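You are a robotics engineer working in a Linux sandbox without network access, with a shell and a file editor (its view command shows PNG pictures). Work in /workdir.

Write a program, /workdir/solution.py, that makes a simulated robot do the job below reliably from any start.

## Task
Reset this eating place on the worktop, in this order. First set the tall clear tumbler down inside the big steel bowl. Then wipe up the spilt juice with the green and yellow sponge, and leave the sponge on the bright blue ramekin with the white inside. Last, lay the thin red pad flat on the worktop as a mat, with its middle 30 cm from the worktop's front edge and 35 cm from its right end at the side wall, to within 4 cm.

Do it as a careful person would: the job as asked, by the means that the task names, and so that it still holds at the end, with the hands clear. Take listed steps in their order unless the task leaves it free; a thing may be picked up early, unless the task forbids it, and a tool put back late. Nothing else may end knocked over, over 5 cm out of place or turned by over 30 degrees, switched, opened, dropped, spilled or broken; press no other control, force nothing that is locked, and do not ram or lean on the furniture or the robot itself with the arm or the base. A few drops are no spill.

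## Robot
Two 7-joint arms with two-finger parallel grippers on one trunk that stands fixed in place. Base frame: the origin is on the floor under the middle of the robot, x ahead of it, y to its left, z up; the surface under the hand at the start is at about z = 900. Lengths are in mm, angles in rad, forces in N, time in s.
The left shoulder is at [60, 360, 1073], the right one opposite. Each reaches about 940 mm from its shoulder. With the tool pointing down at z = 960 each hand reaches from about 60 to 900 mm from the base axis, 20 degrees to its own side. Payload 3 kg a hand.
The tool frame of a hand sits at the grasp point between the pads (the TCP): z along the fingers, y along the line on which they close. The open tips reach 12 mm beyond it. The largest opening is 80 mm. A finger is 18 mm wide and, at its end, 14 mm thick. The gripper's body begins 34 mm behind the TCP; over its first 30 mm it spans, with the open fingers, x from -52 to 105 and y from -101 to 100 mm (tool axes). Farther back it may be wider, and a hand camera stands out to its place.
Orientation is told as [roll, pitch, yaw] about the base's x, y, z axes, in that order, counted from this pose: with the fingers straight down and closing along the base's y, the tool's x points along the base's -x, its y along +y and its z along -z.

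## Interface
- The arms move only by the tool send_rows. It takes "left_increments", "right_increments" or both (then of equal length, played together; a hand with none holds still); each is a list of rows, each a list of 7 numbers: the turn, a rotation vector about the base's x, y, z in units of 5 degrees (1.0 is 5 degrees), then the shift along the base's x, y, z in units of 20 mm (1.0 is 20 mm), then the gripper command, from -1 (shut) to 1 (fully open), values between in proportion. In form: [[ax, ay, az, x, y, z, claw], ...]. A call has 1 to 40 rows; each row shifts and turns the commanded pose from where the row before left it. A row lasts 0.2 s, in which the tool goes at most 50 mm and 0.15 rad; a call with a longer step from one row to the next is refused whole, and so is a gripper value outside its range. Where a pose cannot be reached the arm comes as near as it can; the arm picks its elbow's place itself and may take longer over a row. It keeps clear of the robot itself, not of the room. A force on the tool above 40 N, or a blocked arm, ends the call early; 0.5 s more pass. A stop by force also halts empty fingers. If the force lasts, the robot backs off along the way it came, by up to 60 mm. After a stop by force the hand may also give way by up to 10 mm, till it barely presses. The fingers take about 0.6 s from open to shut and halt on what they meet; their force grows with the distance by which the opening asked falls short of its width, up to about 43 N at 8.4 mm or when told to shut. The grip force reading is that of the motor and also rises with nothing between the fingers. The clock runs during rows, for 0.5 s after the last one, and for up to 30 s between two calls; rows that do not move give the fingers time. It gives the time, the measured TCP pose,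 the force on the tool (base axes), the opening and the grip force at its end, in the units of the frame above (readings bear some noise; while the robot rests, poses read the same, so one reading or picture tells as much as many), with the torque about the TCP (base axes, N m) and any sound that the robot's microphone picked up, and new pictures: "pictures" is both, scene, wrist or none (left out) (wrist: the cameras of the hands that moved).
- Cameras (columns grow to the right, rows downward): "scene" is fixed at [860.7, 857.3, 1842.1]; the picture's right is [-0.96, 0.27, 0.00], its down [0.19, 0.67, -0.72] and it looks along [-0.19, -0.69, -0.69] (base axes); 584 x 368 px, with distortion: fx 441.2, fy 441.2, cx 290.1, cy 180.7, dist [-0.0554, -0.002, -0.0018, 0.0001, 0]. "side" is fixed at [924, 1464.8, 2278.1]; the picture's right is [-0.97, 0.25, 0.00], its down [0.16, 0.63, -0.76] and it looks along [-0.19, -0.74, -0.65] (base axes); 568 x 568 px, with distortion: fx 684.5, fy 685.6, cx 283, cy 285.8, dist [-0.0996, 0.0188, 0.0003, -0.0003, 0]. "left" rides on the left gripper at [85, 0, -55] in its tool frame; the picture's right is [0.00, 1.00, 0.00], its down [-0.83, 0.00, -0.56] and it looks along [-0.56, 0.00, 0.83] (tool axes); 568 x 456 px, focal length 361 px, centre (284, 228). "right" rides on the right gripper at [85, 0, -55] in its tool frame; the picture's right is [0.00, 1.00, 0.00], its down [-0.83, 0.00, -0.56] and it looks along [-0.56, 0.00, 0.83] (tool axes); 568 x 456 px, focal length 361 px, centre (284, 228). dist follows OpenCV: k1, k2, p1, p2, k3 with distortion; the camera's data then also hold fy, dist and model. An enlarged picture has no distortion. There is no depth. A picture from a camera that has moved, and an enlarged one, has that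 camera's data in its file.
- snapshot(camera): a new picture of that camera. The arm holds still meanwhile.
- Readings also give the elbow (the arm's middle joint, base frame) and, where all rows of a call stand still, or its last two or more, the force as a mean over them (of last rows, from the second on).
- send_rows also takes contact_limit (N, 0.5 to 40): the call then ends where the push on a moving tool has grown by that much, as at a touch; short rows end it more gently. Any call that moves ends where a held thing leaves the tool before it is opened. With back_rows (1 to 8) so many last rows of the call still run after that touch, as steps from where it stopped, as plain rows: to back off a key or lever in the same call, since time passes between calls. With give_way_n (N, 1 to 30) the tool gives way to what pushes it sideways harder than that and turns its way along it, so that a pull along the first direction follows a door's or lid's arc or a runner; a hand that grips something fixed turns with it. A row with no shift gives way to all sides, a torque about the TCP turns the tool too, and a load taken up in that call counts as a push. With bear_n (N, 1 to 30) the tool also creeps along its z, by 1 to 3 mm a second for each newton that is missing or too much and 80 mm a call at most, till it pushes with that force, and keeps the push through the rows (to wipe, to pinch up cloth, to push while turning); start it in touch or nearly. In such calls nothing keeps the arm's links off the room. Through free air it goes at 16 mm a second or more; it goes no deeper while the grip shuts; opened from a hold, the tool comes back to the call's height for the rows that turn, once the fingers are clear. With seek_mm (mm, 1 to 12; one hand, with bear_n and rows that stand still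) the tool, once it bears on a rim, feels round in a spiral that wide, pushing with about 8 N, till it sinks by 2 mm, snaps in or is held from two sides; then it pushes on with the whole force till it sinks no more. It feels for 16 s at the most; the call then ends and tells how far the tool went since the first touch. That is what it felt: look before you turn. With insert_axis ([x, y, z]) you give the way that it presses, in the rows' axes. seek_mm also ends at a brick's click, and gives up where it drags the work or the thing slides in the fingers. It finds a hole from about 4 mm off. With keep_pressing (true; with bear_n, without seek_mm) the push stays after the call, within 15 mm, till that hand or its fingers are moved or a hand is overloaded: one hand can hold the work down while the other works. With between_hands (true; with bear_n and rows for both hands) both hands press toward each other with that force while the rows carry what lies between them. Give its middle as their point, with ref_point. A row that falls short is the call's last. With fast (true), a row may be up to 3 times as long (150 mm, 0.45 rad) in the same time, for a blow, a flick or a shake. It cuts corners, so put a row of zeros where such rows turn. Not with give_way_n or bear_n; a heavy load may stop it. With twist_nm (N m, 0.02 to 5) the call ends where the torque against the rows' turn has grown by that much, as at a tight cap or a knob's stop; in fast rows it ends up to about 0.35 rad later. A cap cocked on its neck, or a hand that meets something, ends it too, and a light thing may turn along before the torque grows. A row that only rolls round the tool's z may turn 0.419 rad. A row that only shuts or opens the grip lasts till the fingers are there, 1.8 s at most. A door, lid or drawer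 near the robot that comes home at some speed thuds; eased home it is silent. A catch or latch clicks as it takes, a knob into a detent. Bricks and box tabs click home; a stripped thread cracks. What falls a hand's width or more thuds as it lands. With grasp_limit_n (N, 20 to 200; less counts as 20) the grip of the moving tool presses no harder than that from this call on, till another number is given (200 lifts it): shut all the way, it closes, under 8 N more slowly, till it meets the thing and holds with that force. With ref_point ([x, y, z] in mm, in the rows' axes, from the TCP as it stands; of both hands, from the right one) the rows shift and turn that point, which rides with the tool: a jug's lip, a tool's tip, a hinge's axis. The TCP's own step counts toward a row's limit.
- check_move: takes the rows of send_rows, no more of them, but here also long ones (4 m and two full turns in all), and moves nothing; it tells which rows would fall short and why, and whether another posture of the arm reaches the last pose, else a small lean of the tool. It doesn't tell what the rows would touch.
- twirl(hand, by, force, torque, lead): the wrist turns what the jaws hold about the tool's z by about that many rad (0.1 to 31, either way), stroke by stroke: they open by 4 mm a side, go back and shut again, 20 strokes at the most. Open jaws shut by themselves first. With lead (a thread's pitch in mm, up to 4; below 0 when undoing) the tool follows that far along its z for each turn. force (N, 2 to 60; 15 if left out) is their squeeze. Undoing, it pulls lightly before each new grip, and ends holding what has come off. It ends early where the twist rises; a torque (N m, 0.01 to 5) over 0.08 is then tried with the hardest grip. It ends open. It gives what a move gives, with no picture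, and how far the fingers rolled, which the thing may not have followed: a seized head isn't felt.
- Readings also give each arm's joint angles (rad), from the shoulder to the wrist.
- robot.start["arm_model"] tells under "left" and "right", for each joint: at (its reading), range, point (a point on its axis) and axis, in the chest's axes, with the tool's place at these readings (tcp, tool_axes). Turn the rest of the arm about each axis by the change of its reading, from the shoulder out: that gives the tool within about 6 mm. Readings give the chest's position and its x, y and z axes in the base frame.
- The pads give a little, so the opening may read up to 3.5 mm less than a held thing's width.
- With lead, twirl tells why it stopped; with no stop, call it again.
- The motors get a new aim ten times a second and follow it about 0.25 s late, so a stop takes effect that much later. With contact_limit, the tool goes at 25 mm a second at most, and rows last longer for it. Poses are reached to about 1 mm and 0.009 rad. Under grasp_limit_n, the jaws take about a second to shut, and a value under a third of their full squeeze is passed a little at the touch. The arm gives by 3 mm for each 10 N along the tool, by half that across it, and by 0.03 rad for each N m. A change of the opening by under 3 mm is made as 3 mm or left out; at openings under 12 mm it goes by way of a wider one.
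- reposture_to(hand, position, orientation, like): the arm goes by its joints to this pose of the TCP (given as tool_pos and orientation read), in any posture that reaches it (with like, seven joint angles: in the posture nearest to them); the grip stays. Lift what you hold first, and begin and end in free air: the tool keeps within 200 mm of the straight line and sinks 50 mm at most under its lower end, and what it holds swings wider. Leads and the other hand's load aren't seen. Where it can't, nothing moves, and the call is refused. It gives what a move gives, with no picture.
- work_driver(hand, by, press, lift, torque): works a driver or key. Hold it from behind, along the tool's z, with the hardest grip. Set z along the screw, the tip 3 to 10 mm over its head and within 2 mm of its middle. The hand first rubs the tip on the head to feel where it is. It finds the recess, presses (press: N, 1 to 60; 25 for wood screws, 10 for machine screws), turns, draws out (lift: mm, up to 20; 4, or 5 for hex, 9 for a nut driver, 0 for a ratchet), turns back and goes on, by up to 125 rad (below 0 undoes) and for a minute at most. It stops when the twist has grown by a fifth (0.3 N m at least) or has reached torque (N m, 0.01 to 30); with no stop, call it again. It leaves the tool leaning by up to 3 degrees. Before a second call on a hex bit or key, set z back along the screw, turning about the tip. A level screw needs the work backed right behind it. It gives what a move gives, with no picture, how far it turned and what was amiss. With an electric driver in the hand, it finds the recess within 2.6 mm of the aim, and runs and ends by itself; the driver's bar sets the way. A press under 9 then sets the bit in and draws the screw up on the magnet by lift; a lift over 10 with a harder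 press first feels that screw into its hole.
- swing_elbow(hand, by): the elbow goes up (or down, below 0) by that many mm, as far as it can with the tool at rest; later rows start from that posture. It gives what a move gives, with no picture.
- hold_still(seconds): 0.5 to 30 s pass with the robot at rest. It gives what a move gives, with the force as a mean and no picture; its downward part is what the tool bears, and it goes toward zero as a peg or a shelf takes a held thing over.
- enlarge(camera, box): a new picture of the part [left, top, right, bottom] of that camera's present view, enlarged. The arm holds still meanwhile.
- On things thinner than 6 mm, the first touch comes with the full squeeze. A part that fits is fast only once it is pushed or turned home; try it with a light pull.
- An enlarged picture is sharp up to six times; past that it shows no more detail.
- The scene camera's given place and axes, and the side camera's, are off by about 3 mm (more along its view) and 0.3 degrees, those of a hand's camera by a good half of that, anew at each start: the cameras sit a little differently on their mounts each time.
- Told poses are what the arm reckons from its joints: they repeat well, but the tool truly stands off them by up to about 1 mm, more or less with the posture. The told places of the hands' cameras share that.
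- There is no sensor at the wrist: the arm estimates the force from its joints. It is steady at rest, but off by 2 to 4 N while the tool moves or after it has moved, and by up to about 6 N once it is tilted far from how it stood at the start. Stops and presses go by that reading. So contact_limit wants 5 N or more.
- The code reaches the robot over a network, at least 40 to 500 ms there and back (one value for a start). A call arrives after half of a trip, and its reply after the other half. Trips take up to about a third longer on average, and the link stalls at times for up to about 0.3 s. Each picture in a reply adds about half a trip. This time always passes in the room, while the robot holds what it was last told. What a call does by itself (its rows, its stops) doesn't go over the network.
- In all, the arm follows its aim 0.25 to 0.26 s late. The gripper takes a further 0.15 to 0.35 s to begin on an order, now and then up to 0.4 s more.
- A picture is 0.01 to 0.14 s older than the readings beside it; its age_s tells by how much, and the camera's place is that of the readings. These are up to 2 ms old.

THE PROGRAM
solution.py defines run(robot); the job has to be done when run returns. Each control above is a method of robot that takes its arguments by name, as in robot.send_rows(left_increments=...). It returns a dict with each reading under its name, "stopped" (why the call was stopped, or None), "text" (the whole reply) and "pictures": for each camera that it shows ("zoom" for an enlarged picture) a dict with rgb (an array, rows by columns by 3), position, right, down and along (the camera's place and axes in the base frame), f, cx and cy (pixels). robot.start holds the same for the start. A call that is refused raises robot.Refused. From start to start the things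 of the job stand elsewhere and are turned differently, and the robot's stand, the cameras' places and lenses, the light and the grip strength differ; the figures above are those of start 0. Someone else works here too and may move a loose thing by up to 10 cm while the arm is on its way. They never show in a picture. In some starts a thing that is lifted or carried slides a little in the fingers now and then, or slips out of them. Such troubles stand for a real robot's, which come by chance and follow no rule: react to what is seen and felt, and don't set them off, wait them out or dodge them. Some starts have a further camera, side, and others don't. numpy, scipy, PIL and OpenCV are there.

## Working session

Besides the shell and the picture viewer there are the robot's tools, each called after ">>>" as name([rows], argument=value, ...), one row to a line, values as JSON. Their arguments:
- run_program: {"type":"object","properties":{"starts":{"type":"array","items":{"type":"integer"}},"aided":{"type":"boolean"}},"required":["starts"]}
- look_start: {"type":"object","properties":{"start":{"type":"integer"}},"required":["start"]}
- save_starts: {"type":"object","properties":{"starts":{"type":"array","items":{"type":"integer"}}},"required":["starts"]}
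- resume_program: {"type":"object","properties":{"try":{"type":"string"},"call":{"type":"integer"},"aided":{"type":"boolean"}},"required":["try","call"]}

Start 0 reads:
t: 0.0
left_tool_pos: [630.1, 218.3, 1226.7]
left_orientation: [0.0, 0.0, 0.0]
left_force: [0.0, 0.0, 0.0]
left_moment: [0.0, 0.0, 0.0]
left_gripper_width: 79.9
left_finger_force: 0.0
left_joint angles: [0.148, 0.089, 0.101, 1.557, -0.009, 1.496, 0.25]
left_elbow: [168.0, 336.2, 1380.1]
right_tool_pos: [464.3, -266.4, 1221.3]
right_orientation: [0.0, 0.0, 0.0]
right_force: [0.0, 0.0, 0.0]
right_moment: [0.0, 0.0, 0.0]
right_gripper_width: 79.9
right_finger_force: 0.1
right_joint angles: [0.096, -0.456, 0.103, 2.145, 0.047, 1.45, 0.183]
right_elbow: [-5.9, -358.0, 1393.0]
chest position: [-0.0, 0.1, 1073.0]
chest axes: [[1.0, 0.0, 0.0], [0.0, 1.0, 0.0], [0.0, 0.0, 1.0]]
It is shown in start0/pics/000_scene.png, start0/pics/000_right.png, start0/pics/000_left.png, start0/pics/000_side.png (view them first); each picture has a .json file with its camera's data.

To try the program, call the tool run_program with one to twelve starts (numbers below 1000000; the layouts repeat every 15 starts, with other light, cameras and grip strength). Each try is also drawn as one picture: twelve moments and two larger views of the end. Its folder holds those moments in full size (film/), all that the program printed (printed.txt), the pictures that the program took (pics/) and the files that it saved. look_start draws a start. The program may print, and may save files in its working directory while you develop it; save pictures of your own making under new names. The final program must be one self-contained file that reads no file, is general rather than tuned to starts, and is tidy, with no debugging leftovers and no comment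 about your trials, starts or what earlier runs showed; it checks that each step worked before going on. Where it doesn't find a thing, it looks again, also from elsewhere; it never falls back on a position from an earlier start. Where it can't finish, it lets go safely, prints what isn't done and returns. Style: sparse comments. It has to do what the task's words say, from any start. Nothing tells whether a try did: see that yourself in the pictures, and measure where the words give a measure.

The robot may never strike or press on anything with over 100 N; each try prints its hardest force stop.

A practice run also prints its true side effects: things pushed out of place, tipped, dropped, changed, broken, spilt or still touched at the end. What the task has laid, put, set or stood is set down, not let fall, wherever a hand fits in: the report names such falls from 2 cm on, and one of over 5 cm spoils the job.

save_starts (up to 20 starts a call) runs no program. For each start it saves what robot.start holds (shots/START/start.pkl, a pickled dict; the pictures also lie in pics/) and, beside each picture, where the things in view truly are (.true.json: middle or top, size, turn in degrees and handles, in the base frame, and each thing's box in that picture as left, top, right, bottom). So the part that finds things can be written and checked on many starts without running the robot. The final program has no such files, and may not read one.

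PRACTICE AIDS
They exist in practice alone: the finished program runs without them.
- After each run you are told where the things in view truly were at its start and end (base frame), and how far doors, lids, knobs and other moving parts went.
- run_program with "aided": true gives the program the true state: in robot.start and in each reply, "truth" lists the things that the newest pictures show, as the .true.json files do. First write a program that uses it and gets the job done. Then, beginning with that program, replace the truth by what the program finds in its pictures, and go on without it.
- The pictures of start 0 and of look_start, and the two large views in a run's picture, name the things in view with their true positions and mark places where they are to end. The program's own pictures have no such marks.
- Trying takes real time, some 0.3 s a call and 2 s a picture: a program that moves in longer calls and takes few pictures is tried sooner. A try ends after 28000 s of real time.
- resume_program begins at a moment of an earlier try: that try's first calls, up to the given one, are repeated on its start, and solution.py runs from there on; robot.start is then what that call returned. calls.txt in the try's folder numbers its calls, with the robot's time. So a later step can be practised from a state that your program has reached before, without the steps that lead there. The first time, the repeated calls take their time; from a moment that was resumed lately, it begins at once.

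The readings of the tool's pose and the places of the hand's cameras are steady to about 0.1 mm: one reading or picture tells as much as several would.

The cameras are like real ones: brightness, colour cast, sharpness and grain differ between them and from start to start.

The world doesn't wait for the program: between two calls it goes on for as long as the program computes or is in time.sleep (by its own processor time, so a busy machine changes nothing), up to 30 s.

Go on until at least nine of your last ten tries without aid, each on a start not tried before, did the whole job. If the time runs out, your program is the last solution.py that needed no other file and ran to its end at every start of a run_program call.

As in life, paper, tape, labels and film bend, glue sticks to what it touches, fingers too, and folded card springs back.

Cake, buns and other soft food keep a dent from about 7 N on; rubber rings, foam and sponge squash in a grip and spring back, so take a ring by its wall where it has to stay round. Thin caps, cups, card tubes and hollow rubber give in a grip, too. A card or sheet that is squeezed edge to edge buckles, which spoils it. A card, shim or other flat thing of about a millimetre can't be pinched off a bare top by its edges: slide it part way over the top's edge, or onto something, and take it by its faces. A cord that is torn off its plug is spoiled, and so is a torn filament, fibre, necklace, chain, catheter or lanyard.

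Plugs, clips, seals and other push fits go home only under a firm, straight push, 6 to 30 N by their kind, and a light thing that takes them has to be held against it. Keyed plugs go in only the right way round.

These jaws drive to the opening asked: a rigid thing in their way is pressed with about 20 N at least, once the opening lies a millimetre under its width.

```bash
cd /workdir; ls -laR . | head -50; cat start0/pics/*.json; nproc; free -g; python3 -V
```

```text
.:
total 16
drwxr-xr-x  4 agent agent 4096 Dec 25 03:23 .
drwxr-xr-x 22 root  root  4096 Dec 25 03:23 ..
drwxr-xr-x  2 agent agent 4096 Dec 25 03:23 pics
drwxr-xr-x  3 agent agent 4096 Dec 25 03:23 start0

./pics:
total 8
drwxr-xr-x 2 agent agent 4096 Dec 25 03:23 .
drwxr-xr-x 4 agent agent 4096 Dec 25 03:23 ..

./start0:
total 12
drwxr-xr-x 3 agent agent 4096 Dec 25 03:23 .
drwxr-xr-x 4 agent agent 4096 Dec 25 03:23 ..
drwxr-xr-x 2 agent agent 4096 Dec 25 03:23 pics

./start0/pics:
total 1560
drwxr-xr-x 2 agent agent   4096 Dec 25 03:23 .
drwxr-xr-x 3 agent agent   4096 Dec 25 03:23 ..
-rw-r--r-- 1 agent agent    193 Jan  1  1970 000_left.json
-rw-r--r-- 1 agent agent 376873 Jan  1  1970 000_left.png
-rw-r--r-- 1 agent agent    195 Jan  1  1970 000_right.json
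-rw-r--r-- 1 agent agent 400830 Jan  1  1970 000_right.png
-rw-r--r-- 1 agent agent    274 Jan  1  1970 000_scene.json
-rw-r--r-- 1 agent agent 346967 Jan  1  1970 000_scene.png
-rw-r--r-- 1 agent agent    274 Jan  1  1970 000_side.json
-rw-r--r-- 1 agent agent 441599 Jan  1  1970 000_side.png
{"position": [544.6, 218.2, 1282.9], "right": [-0.0001, 1.0, 0.0009], "down": [0.8267, -0.0005, 0.5627], "along": [0.5627, 0.0008, -0.8267], "f": 360.9, "cx": 284.0, "cy": 228.0, "age_s": 0.05}{"position": [379.4, -266.4, 1276.4], "right": [-0.0003, 1.0, 0.0017], "down": [0.8268, -0.0008, 0.5624], "along": [0.5624, 0.0015, -0.8268], "f": 360.9, "cx": 284.0, "cy": 228.0, "age_s": 0.038}{"position": [860.7, 857.3, 1842.1], "right": [-0.9634, 0.2681, 0.0], "down": [0.1857, 0.6671, -0.7214], "along": [-0.1934, -0.695, -0.6925], "f": 441.2, "cx": 290.1, "cy": 180.7, "fy": 441.2, "dist": [-0.0554, -0.002, -0.0018, 0.0001, 0], "model": "radial", "age_s": 0.033}{"position": [924.0, 1464.8, 2278.1], "right": [-0.9689, 0.2476, 0.0], "down": [0.16, 0.6262, -0.7631], "along": [-0.1889, -0.7393, -0.6463], "f": 684.5, "cx": 283.0, "cy": 285.8, "fy": 685.6, "dist": [-0.0996, 0.0188, 0.0003, -0.0003, 0], "model": "radial", "age_s": 0.047}2
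               total        used        free      shared  buff/cache   available
Mem:               3           0           3           0           0           3
Swap:              0           0           0
Python 3.13.15
```

View /workdir/start0/pics/000_scene.png

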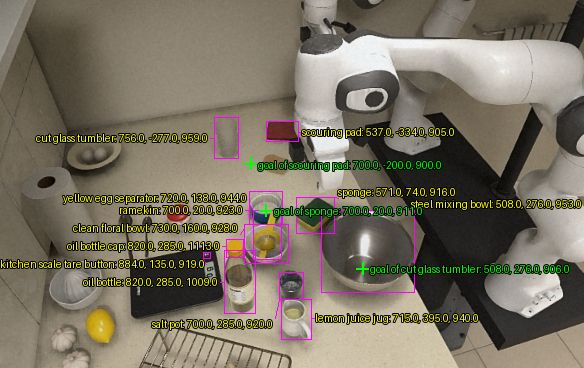

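View /workdir/start0/pics/000_right.png

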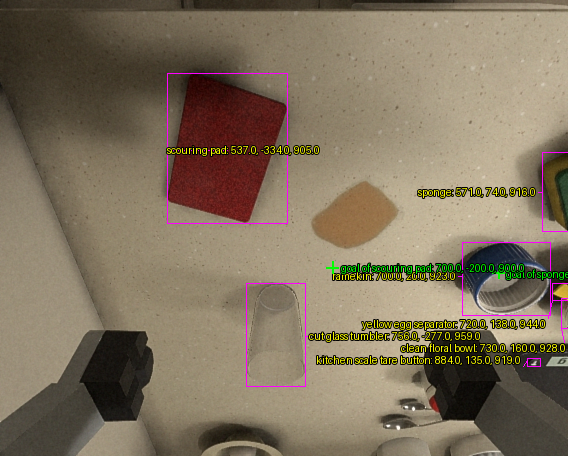

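View /workdir/start0/pics/000_left.png

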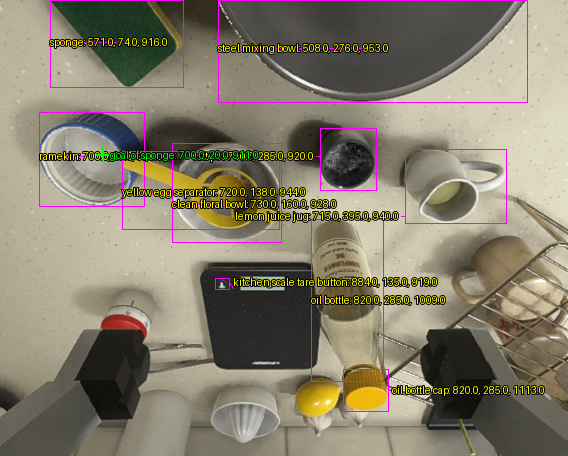

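View /workdir/start0/pics/000_side.png

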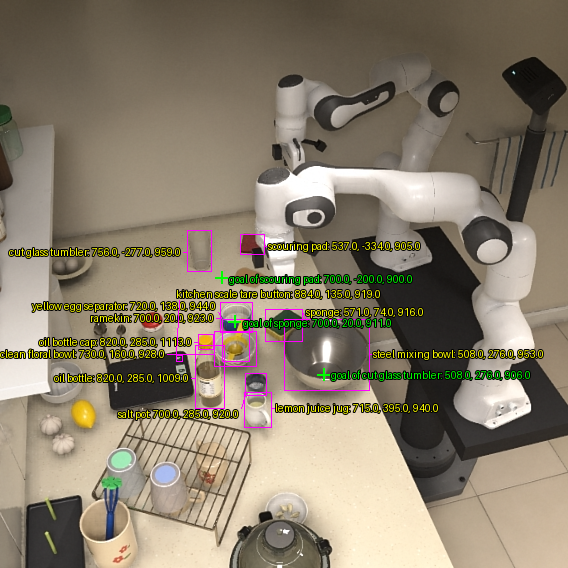

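>>> save_starts(starts=[0,1,2,3,4,5,6,7,8,9,10,11,12,13,14,15,16,17,18,19])

```text
shots/0: start.pkl, pics/000_scene.true.json, pics/000_right.true.json, pics/000_left.true.json, pics/000_side.true.json
shots/1: start.pkl, pics/000_scene.true.json, pics/000_right.true.json, pics/000_left.true.json, pics/000_side.true.json
shots/2: start.pkl, pics/000_scene.true.json, pics/000_right.true.json, pics/000_left.true.json, pics/000_side.true.json
shots/3: start.pkl, pics/000_scene.true.json, pics/000_right.true.json, pics/000_left.true.json, pics/000_side.true.json
shots/4: start.pkl, pics/000_scene.true.json, pics/000_right.true.json, pics/000_left.true.json, pics/000_side.true.json
shots/5: start.pkl, pics/000_scene.true.json, pics/000_right.true.json, pics/000_left.true.json, pics/000_side.true.json
shots/6: start.pkl, pics/000_scene.true.json, pics/000_right.true.json, pics/000_left.true.json, pics/000_side.true.json
shots/7: start.pkl, pics/000_scene.true.json, pics/000_right.true.json, pics/000_left.true.json, pics/000_side.true.json
shots/8: start.pkl, pics/000_scene.true.json, pics/000_right.true.json, pics/000_left.true.json, pics/000_side.true.json
shots/9: start.pkl, pics/000_scene.true.json, pics/000_right.true.json, pics/000_left.true.json, pics/000_side.true.json
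shots/10: start.pkl, pics/000_scene.true.json, pics/000_right.true.json, pics/000_left.true.json, pics/000_side.true.json
shots/11: start.pkl, pics/000_scene.true.json, pics/000_right.true.json, pics/000_left.true.json, pics/000_side.true.json
shots/12: start.pkl, pics/000_scene.true.json, pics/000_right.true.json, pics/000_left.true.json, pics/000_side.true.json
shots/13: start.pkl, pics/000_scene.true.json, pics/000_right.true.json, pics/000_left.true.json, pics/000_side.true.json
shots/14: start.pkl, pics/000_scene.true.json, pics/000_right.true.json, pics/000_left.true.json, pics/000_side.true.json
shots/15: start.pkl, pics/000_scene.true.json, pics/000_right.true.json, pics/000_left.true.json, pics/000_side.true.json
shots/16: start.pkl, pics/000_scene.true.json, pics/000_right.true.json, pics/000_left.true.json, pics/000_side.true.json
shots/17: start.pkl, pics/000_scene.true.json, pics/000_right.true.json, pics/000_left.true.json, pics/000_side.true.json
shots/18: start.pkl, pics/000_scene.true.json, pics/000_right.true.json, pics/000_left.true.json, pics/000_side.true.json
shots/19: start.pkl, pics/000_scene.true.json, pics/000_right.true.json, pics/000_left.true.json, pics/000_side.true.json
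```

```bash
cd /workdir; ls -R shots/0 shots/1; cat shots/0/pics/000_scene.true.json; echo; python3 -c "
import pickle
d=pickle.load(open('shots/0/start.pkl','rb'))
for k,v in d.items():
    if k=='pictures':
        for c,p in v.items(): print(c,{a:(b.shape if hasattr(b,'shape') else b) for a,b in p.items()})
    else: print(k,repr(v))
"; pip list 2>/dev/null
```

```text
shots/0:
pics
start.pkl

shots/0/pics:
000_left.json
000_left.png
000_left.true.json
000_right.json
000_right.png
000_right.true.json
000_scene.json
000_scene.png
000_scene.true.json
000_side.json
000_side.png
000_side.true.json

shots/1:
pics
start.pkl

shots/1/pics:
000_left.json
000_left.png
000_left.true.json
000_right.json
000_right.png
000_right.true.json
000_scene.json
000_scene.png
000_scene.true.json
000_side.json
000_side.png
000_side.true.json
{"time_s": 0.0, "things": [{"name": "cut glass tumbler", "centre": [756.0, -277.0, 959.0], "size": [70.0, 68.0, 118.0], "yaw": 153.0, "tilt": 0, "foot_top_z": [900.0, 1018.0], "box": [214, 117, 238, 158]}, {"name": "steel mixing bowl", "centre": [508.0, 276.0, 953.0], "size": [221.0, 218.0, 106.0], "yaw": -77.0, "tilt": 0, "foot_top_z": [900.0, 1006.0], "box": [321, 210, 414, 292]}, {"name": "sponge", "centre": [571.0, 74.0, 916.0], "corners": [[625.0, 73.0, 903.0], [592.0, 124.0, 903.0], [517.0, 75.0, 917.0], [550.0, 24.0, 903.0]], "top_z": 932.0, "box": [296, 197, 334, 233]}, {"name": "ramekin", "centre": [700.0, 20.0, 923.0], "size": [90.0, 88.0, 46.0], "yaw": -90.0, "tilt": 0, "foot_top_z": [900.0, 946.0], "box": [249, 191, 282, 224]}, {"name": "scouring pad", "centre": [537.0, -334.0, 905.0], "size": [150.0, 100.0, 9.0], "yaw": 161.0, "tilt": 0, "foot_top_z": [900.0, 909.0], "box": [266, 121, 298, 141]}, {"name": "right end of the worktop", "top":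 [965.0, -320.0, 900.0], "size": [430.0, 610.0], "yaw": -90.0}, {"name": "oil bottle cap", "centre": [820.0, 285.0, 1113.0], "size": [34.0, 34.0, 16.0], "yaw": -80.0, "tilt": 0, "foot_top_z": [1105.0, 1121.0], "box": [226, 239, 243, 257]}, {"name": "yellow egg separator", "centre": [720.0, 138.0, 944.0], "size": [161.0, 72.0, 29.0], "yaw": -115.0, "tilt": 0, "foot_top_z": [929.0, 958.0], "box": [253, 210, 281, 259]}, {"name": "oil bottle", "centre": [820.0, 285.0, 1009.0], "size": [62.0, 62.0, 218.0], "yaw": -80.0, "tilt": 0, "foot_top_z": [900.0, 1118.0], "box": [224, 250, 255, 313]}, {"name": "clean floral bowl", "centre": [730.0, 160.0, 928.0], "size": [113.0, 113.0, 55.0], "yaw": -90.0, "tilt": 0, "foot_top_z": [900.0, 955.0], "box": [244, 224, 288, 263]}, {"name": "salt pot", "centre": [700.0, 285.0, 920.0], "size": [56.0, 55.0, 40.0], "yaw": -90.0, "tilt": 0, "foot_top_z": [900.0, 940.0], "box": [279, 272, 303, 299]}, {"name": "lemon juice jug", "centre": [715.0, 395.0, 940.0], "size": [92.0, 60.0, 80.0], "yaw": 110.0, "tilt": 0, "foot_top_z": [900.0, 980.0], "handles": [[700.0, 435.0, 951.0]], "box": [281, 299, 311, 339]}, {"name": "kitchen scale tare button", "centre": [884.0, 135.0, 919.0], "handles": [[884.0, 135.0, 921.0]], "moves": "slides", "axis": [0.0, 0.0, -1.0], "now": -0.0, "shut_open": [0.0, 2.0], "box": [203, 252, 210, 258]}]}
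stopped None
text 't: 0.0\nleft_tool_pos: [630.1, 218.3, 1226.7]\nleft_orientation: [0.0, 0.0, 0.0]\nleft_force: [0.0, 0.0, 0.0]\nleft_moment: [0.0, 0.0, 0.0]\nleft_gripper_width: 79.9\nleft_finger_force: 0.0\nleft_joint angles: [0.148, 0.089, 0.101, 1.557, -0.009, 1.496, 0.25]\nleft_elbow: [168.0, 336.2, 1380.1]\nright_tool_pos: [464.3, -266.4, 1221.3]\nright_orientation: [0.0, 0.0, 0.0]\nright_force: [0.0, 0.0, 0.0]\nright_moment: [0.0, 0.0, 0.0]\nright_gripper_width: 79.9\nright_finger_force: 0.1\nright_joint angles: [0.096, -0.456, 0.103, 2.145, 0.047, 1.45, 0.183]\nright_elbow: [-5.9, -358.0, 1393.0]\nchest position: [-0.0, 0.1, 1073.0]\nchest axes: [[1.0, 0.0, 0.0], [0.0, 1.0, 0.0], [0.0, 0.0, 1.0]]'
t 0.0
left_tool_pos [630.1, 218.3, 1226.7]
left_orientation [0.0, 0.0, 0.0]
left_force [0.0, 0.0, 0.0]
left_moment [0.0, 0.0, 0.0]
left_gripper_width 79.9
left_finger_force 0.0
left_joint angles [0.148, 0.089, 0.101, 1.557, -0.009, 1.496, 0.25]
left_elbow [168.0, 336.2, 1380.1]
right_tool_pos [464.3, -266.4, 1221.3]
right_orientation [0.0, 0.0, 0.0]
right_force [0.0, 0.0, 0.0]
right_moment [0.0, 0.0, 0.0]
right_gripper_width 79.9
right_finger_force 0.1
right_joint angles [0.096, -0.456, 0.103, 2.145, 0.047, 1.45, 0.183]
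right_elbow [-5.9, -358.0, 1393.0]
chest position [-0.0, 0.1, 1073.0]
chest axes [[1.0, 0.0, 0.0], [0.0, 1.0, 0.0], [0.0, 0.0, 1.0]]
scene {'position': (3,), 'right': (3,), 'down': (3,), 'along': (3,), 'f': 441.2, 'cx': 290.1, 'cy': 180.7, 'fy': 441.2, 'dist': (5,), 'model': 'radial', 'age_s': 0.033, 'rgb': (368, 584, 3)}
right {'position': (3,), 'right': (3,), 'down': (3,), 'along': (3,), 'f': 360.9, 'cx': 284.0, 'cy': 228.0, 'age_s': 0.038, 'rgb': (456, 568, 3)}
left {'position': (3,), 'right': (3,), 'down': (3,), 'along': (3,), 'f': 360.9, 'cx': 284.0, 'cy': 228.0, 'age_s': 0.05, 'rgb': (456, 568, 3)}
side {'position': (3,), 'right': (3,), 'down': (3,), 'along': (3,), 'f': 684.5, 'cx': 283.0, 'cy': 285.8, 'fy': 685.6, 'dist': (5,), 'model': 'radial', 'age_s': 0.047, 'rgb': (568, 568, 3)}
arm_model {'left': {'at': [0.148, 0.08971, 0.10088, 1.55648, -0.00873, 1.49592, 0.24871], 'range': [[-2.86234, 2.86234], [-1.72788, 1.72788], [-2.86234, 2.86234], [0.10472, 3.03687], [-2.86234, 2.86234], [-0.57596, 3.12414], [-3.64774, 2.07694]], 'point': [[60.0, 360.0, 0.0], [60.0, 360.0, 0.0], [88.0, 355.8, 314.7], [167.6, 335.5, 307.4], [544.9, 240.3, 360.9], [544.9, 240.3, 360.9], [630.2, 218.6, 253.9]], 'axis': [[0.0, 0.0, -1.0], [0.1475, 0.9891, 0.0], [-0.0886, 0.0132, -0.996], [0.246, 0.9692, -0.009], [-0.9664, 0.246, 0.0749], [0.2466, 0.9691, -0.0003], [0.0002, 0.0003, 1.0]], 'slides': [False, False, False, False, False, False, False], 'tcp': [630.1, 218.5, 153.9], 'tool_axes': [[-1.0, 0.0004, 0.0002], [0.0004, 1.0, -0.0003], [-0.0002, -0.0003, -1.0]]}, 'right': {'at': [0.09669, -0.45536, 0.10297, 2.14536, 0.04625, 1.45019, 0.18378], 'range': [[-2.86234, 2.86234], [-1.72788, 1.72788], [-2.86234, 2.86234], [0.10472, 3.03687], [-2.86234, 2.86234], [-0.57596, 3.12414], [-3.64774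, 2.07694]], 'point': [[60.0, -360.0, 0.0], [60.0, -360.0, 0.0], [-78.3, -373.4, 283.8], [-5.8, -357.9, 319.9], [378.1, -282.7, 355.3], [378.1, -282.7, 355.3], [464.5, -266.5, 248.3]], 'axis': [[0.0, 0.0, 1.0], [-0.0966, 0.9953, 0.0], [-0.4378, -0.0425, 0.8981], [-0.188, 0.9811, -0.0452], [0.976, 0.1815, -0.1208], [-0.1827, 0.9832, 0.0007], [-0.0005, 0.0006, -1.0]], 'slides': [False, False, False, False, False, False, False], 'tcp': [464.5, -266.5, 148.3], 'tool_axes': [[-1.0, 0.0, 0.0005], [0.0, 1.0, 0.0006], [-0.0005, 0.0006, -1.0]]}}
```

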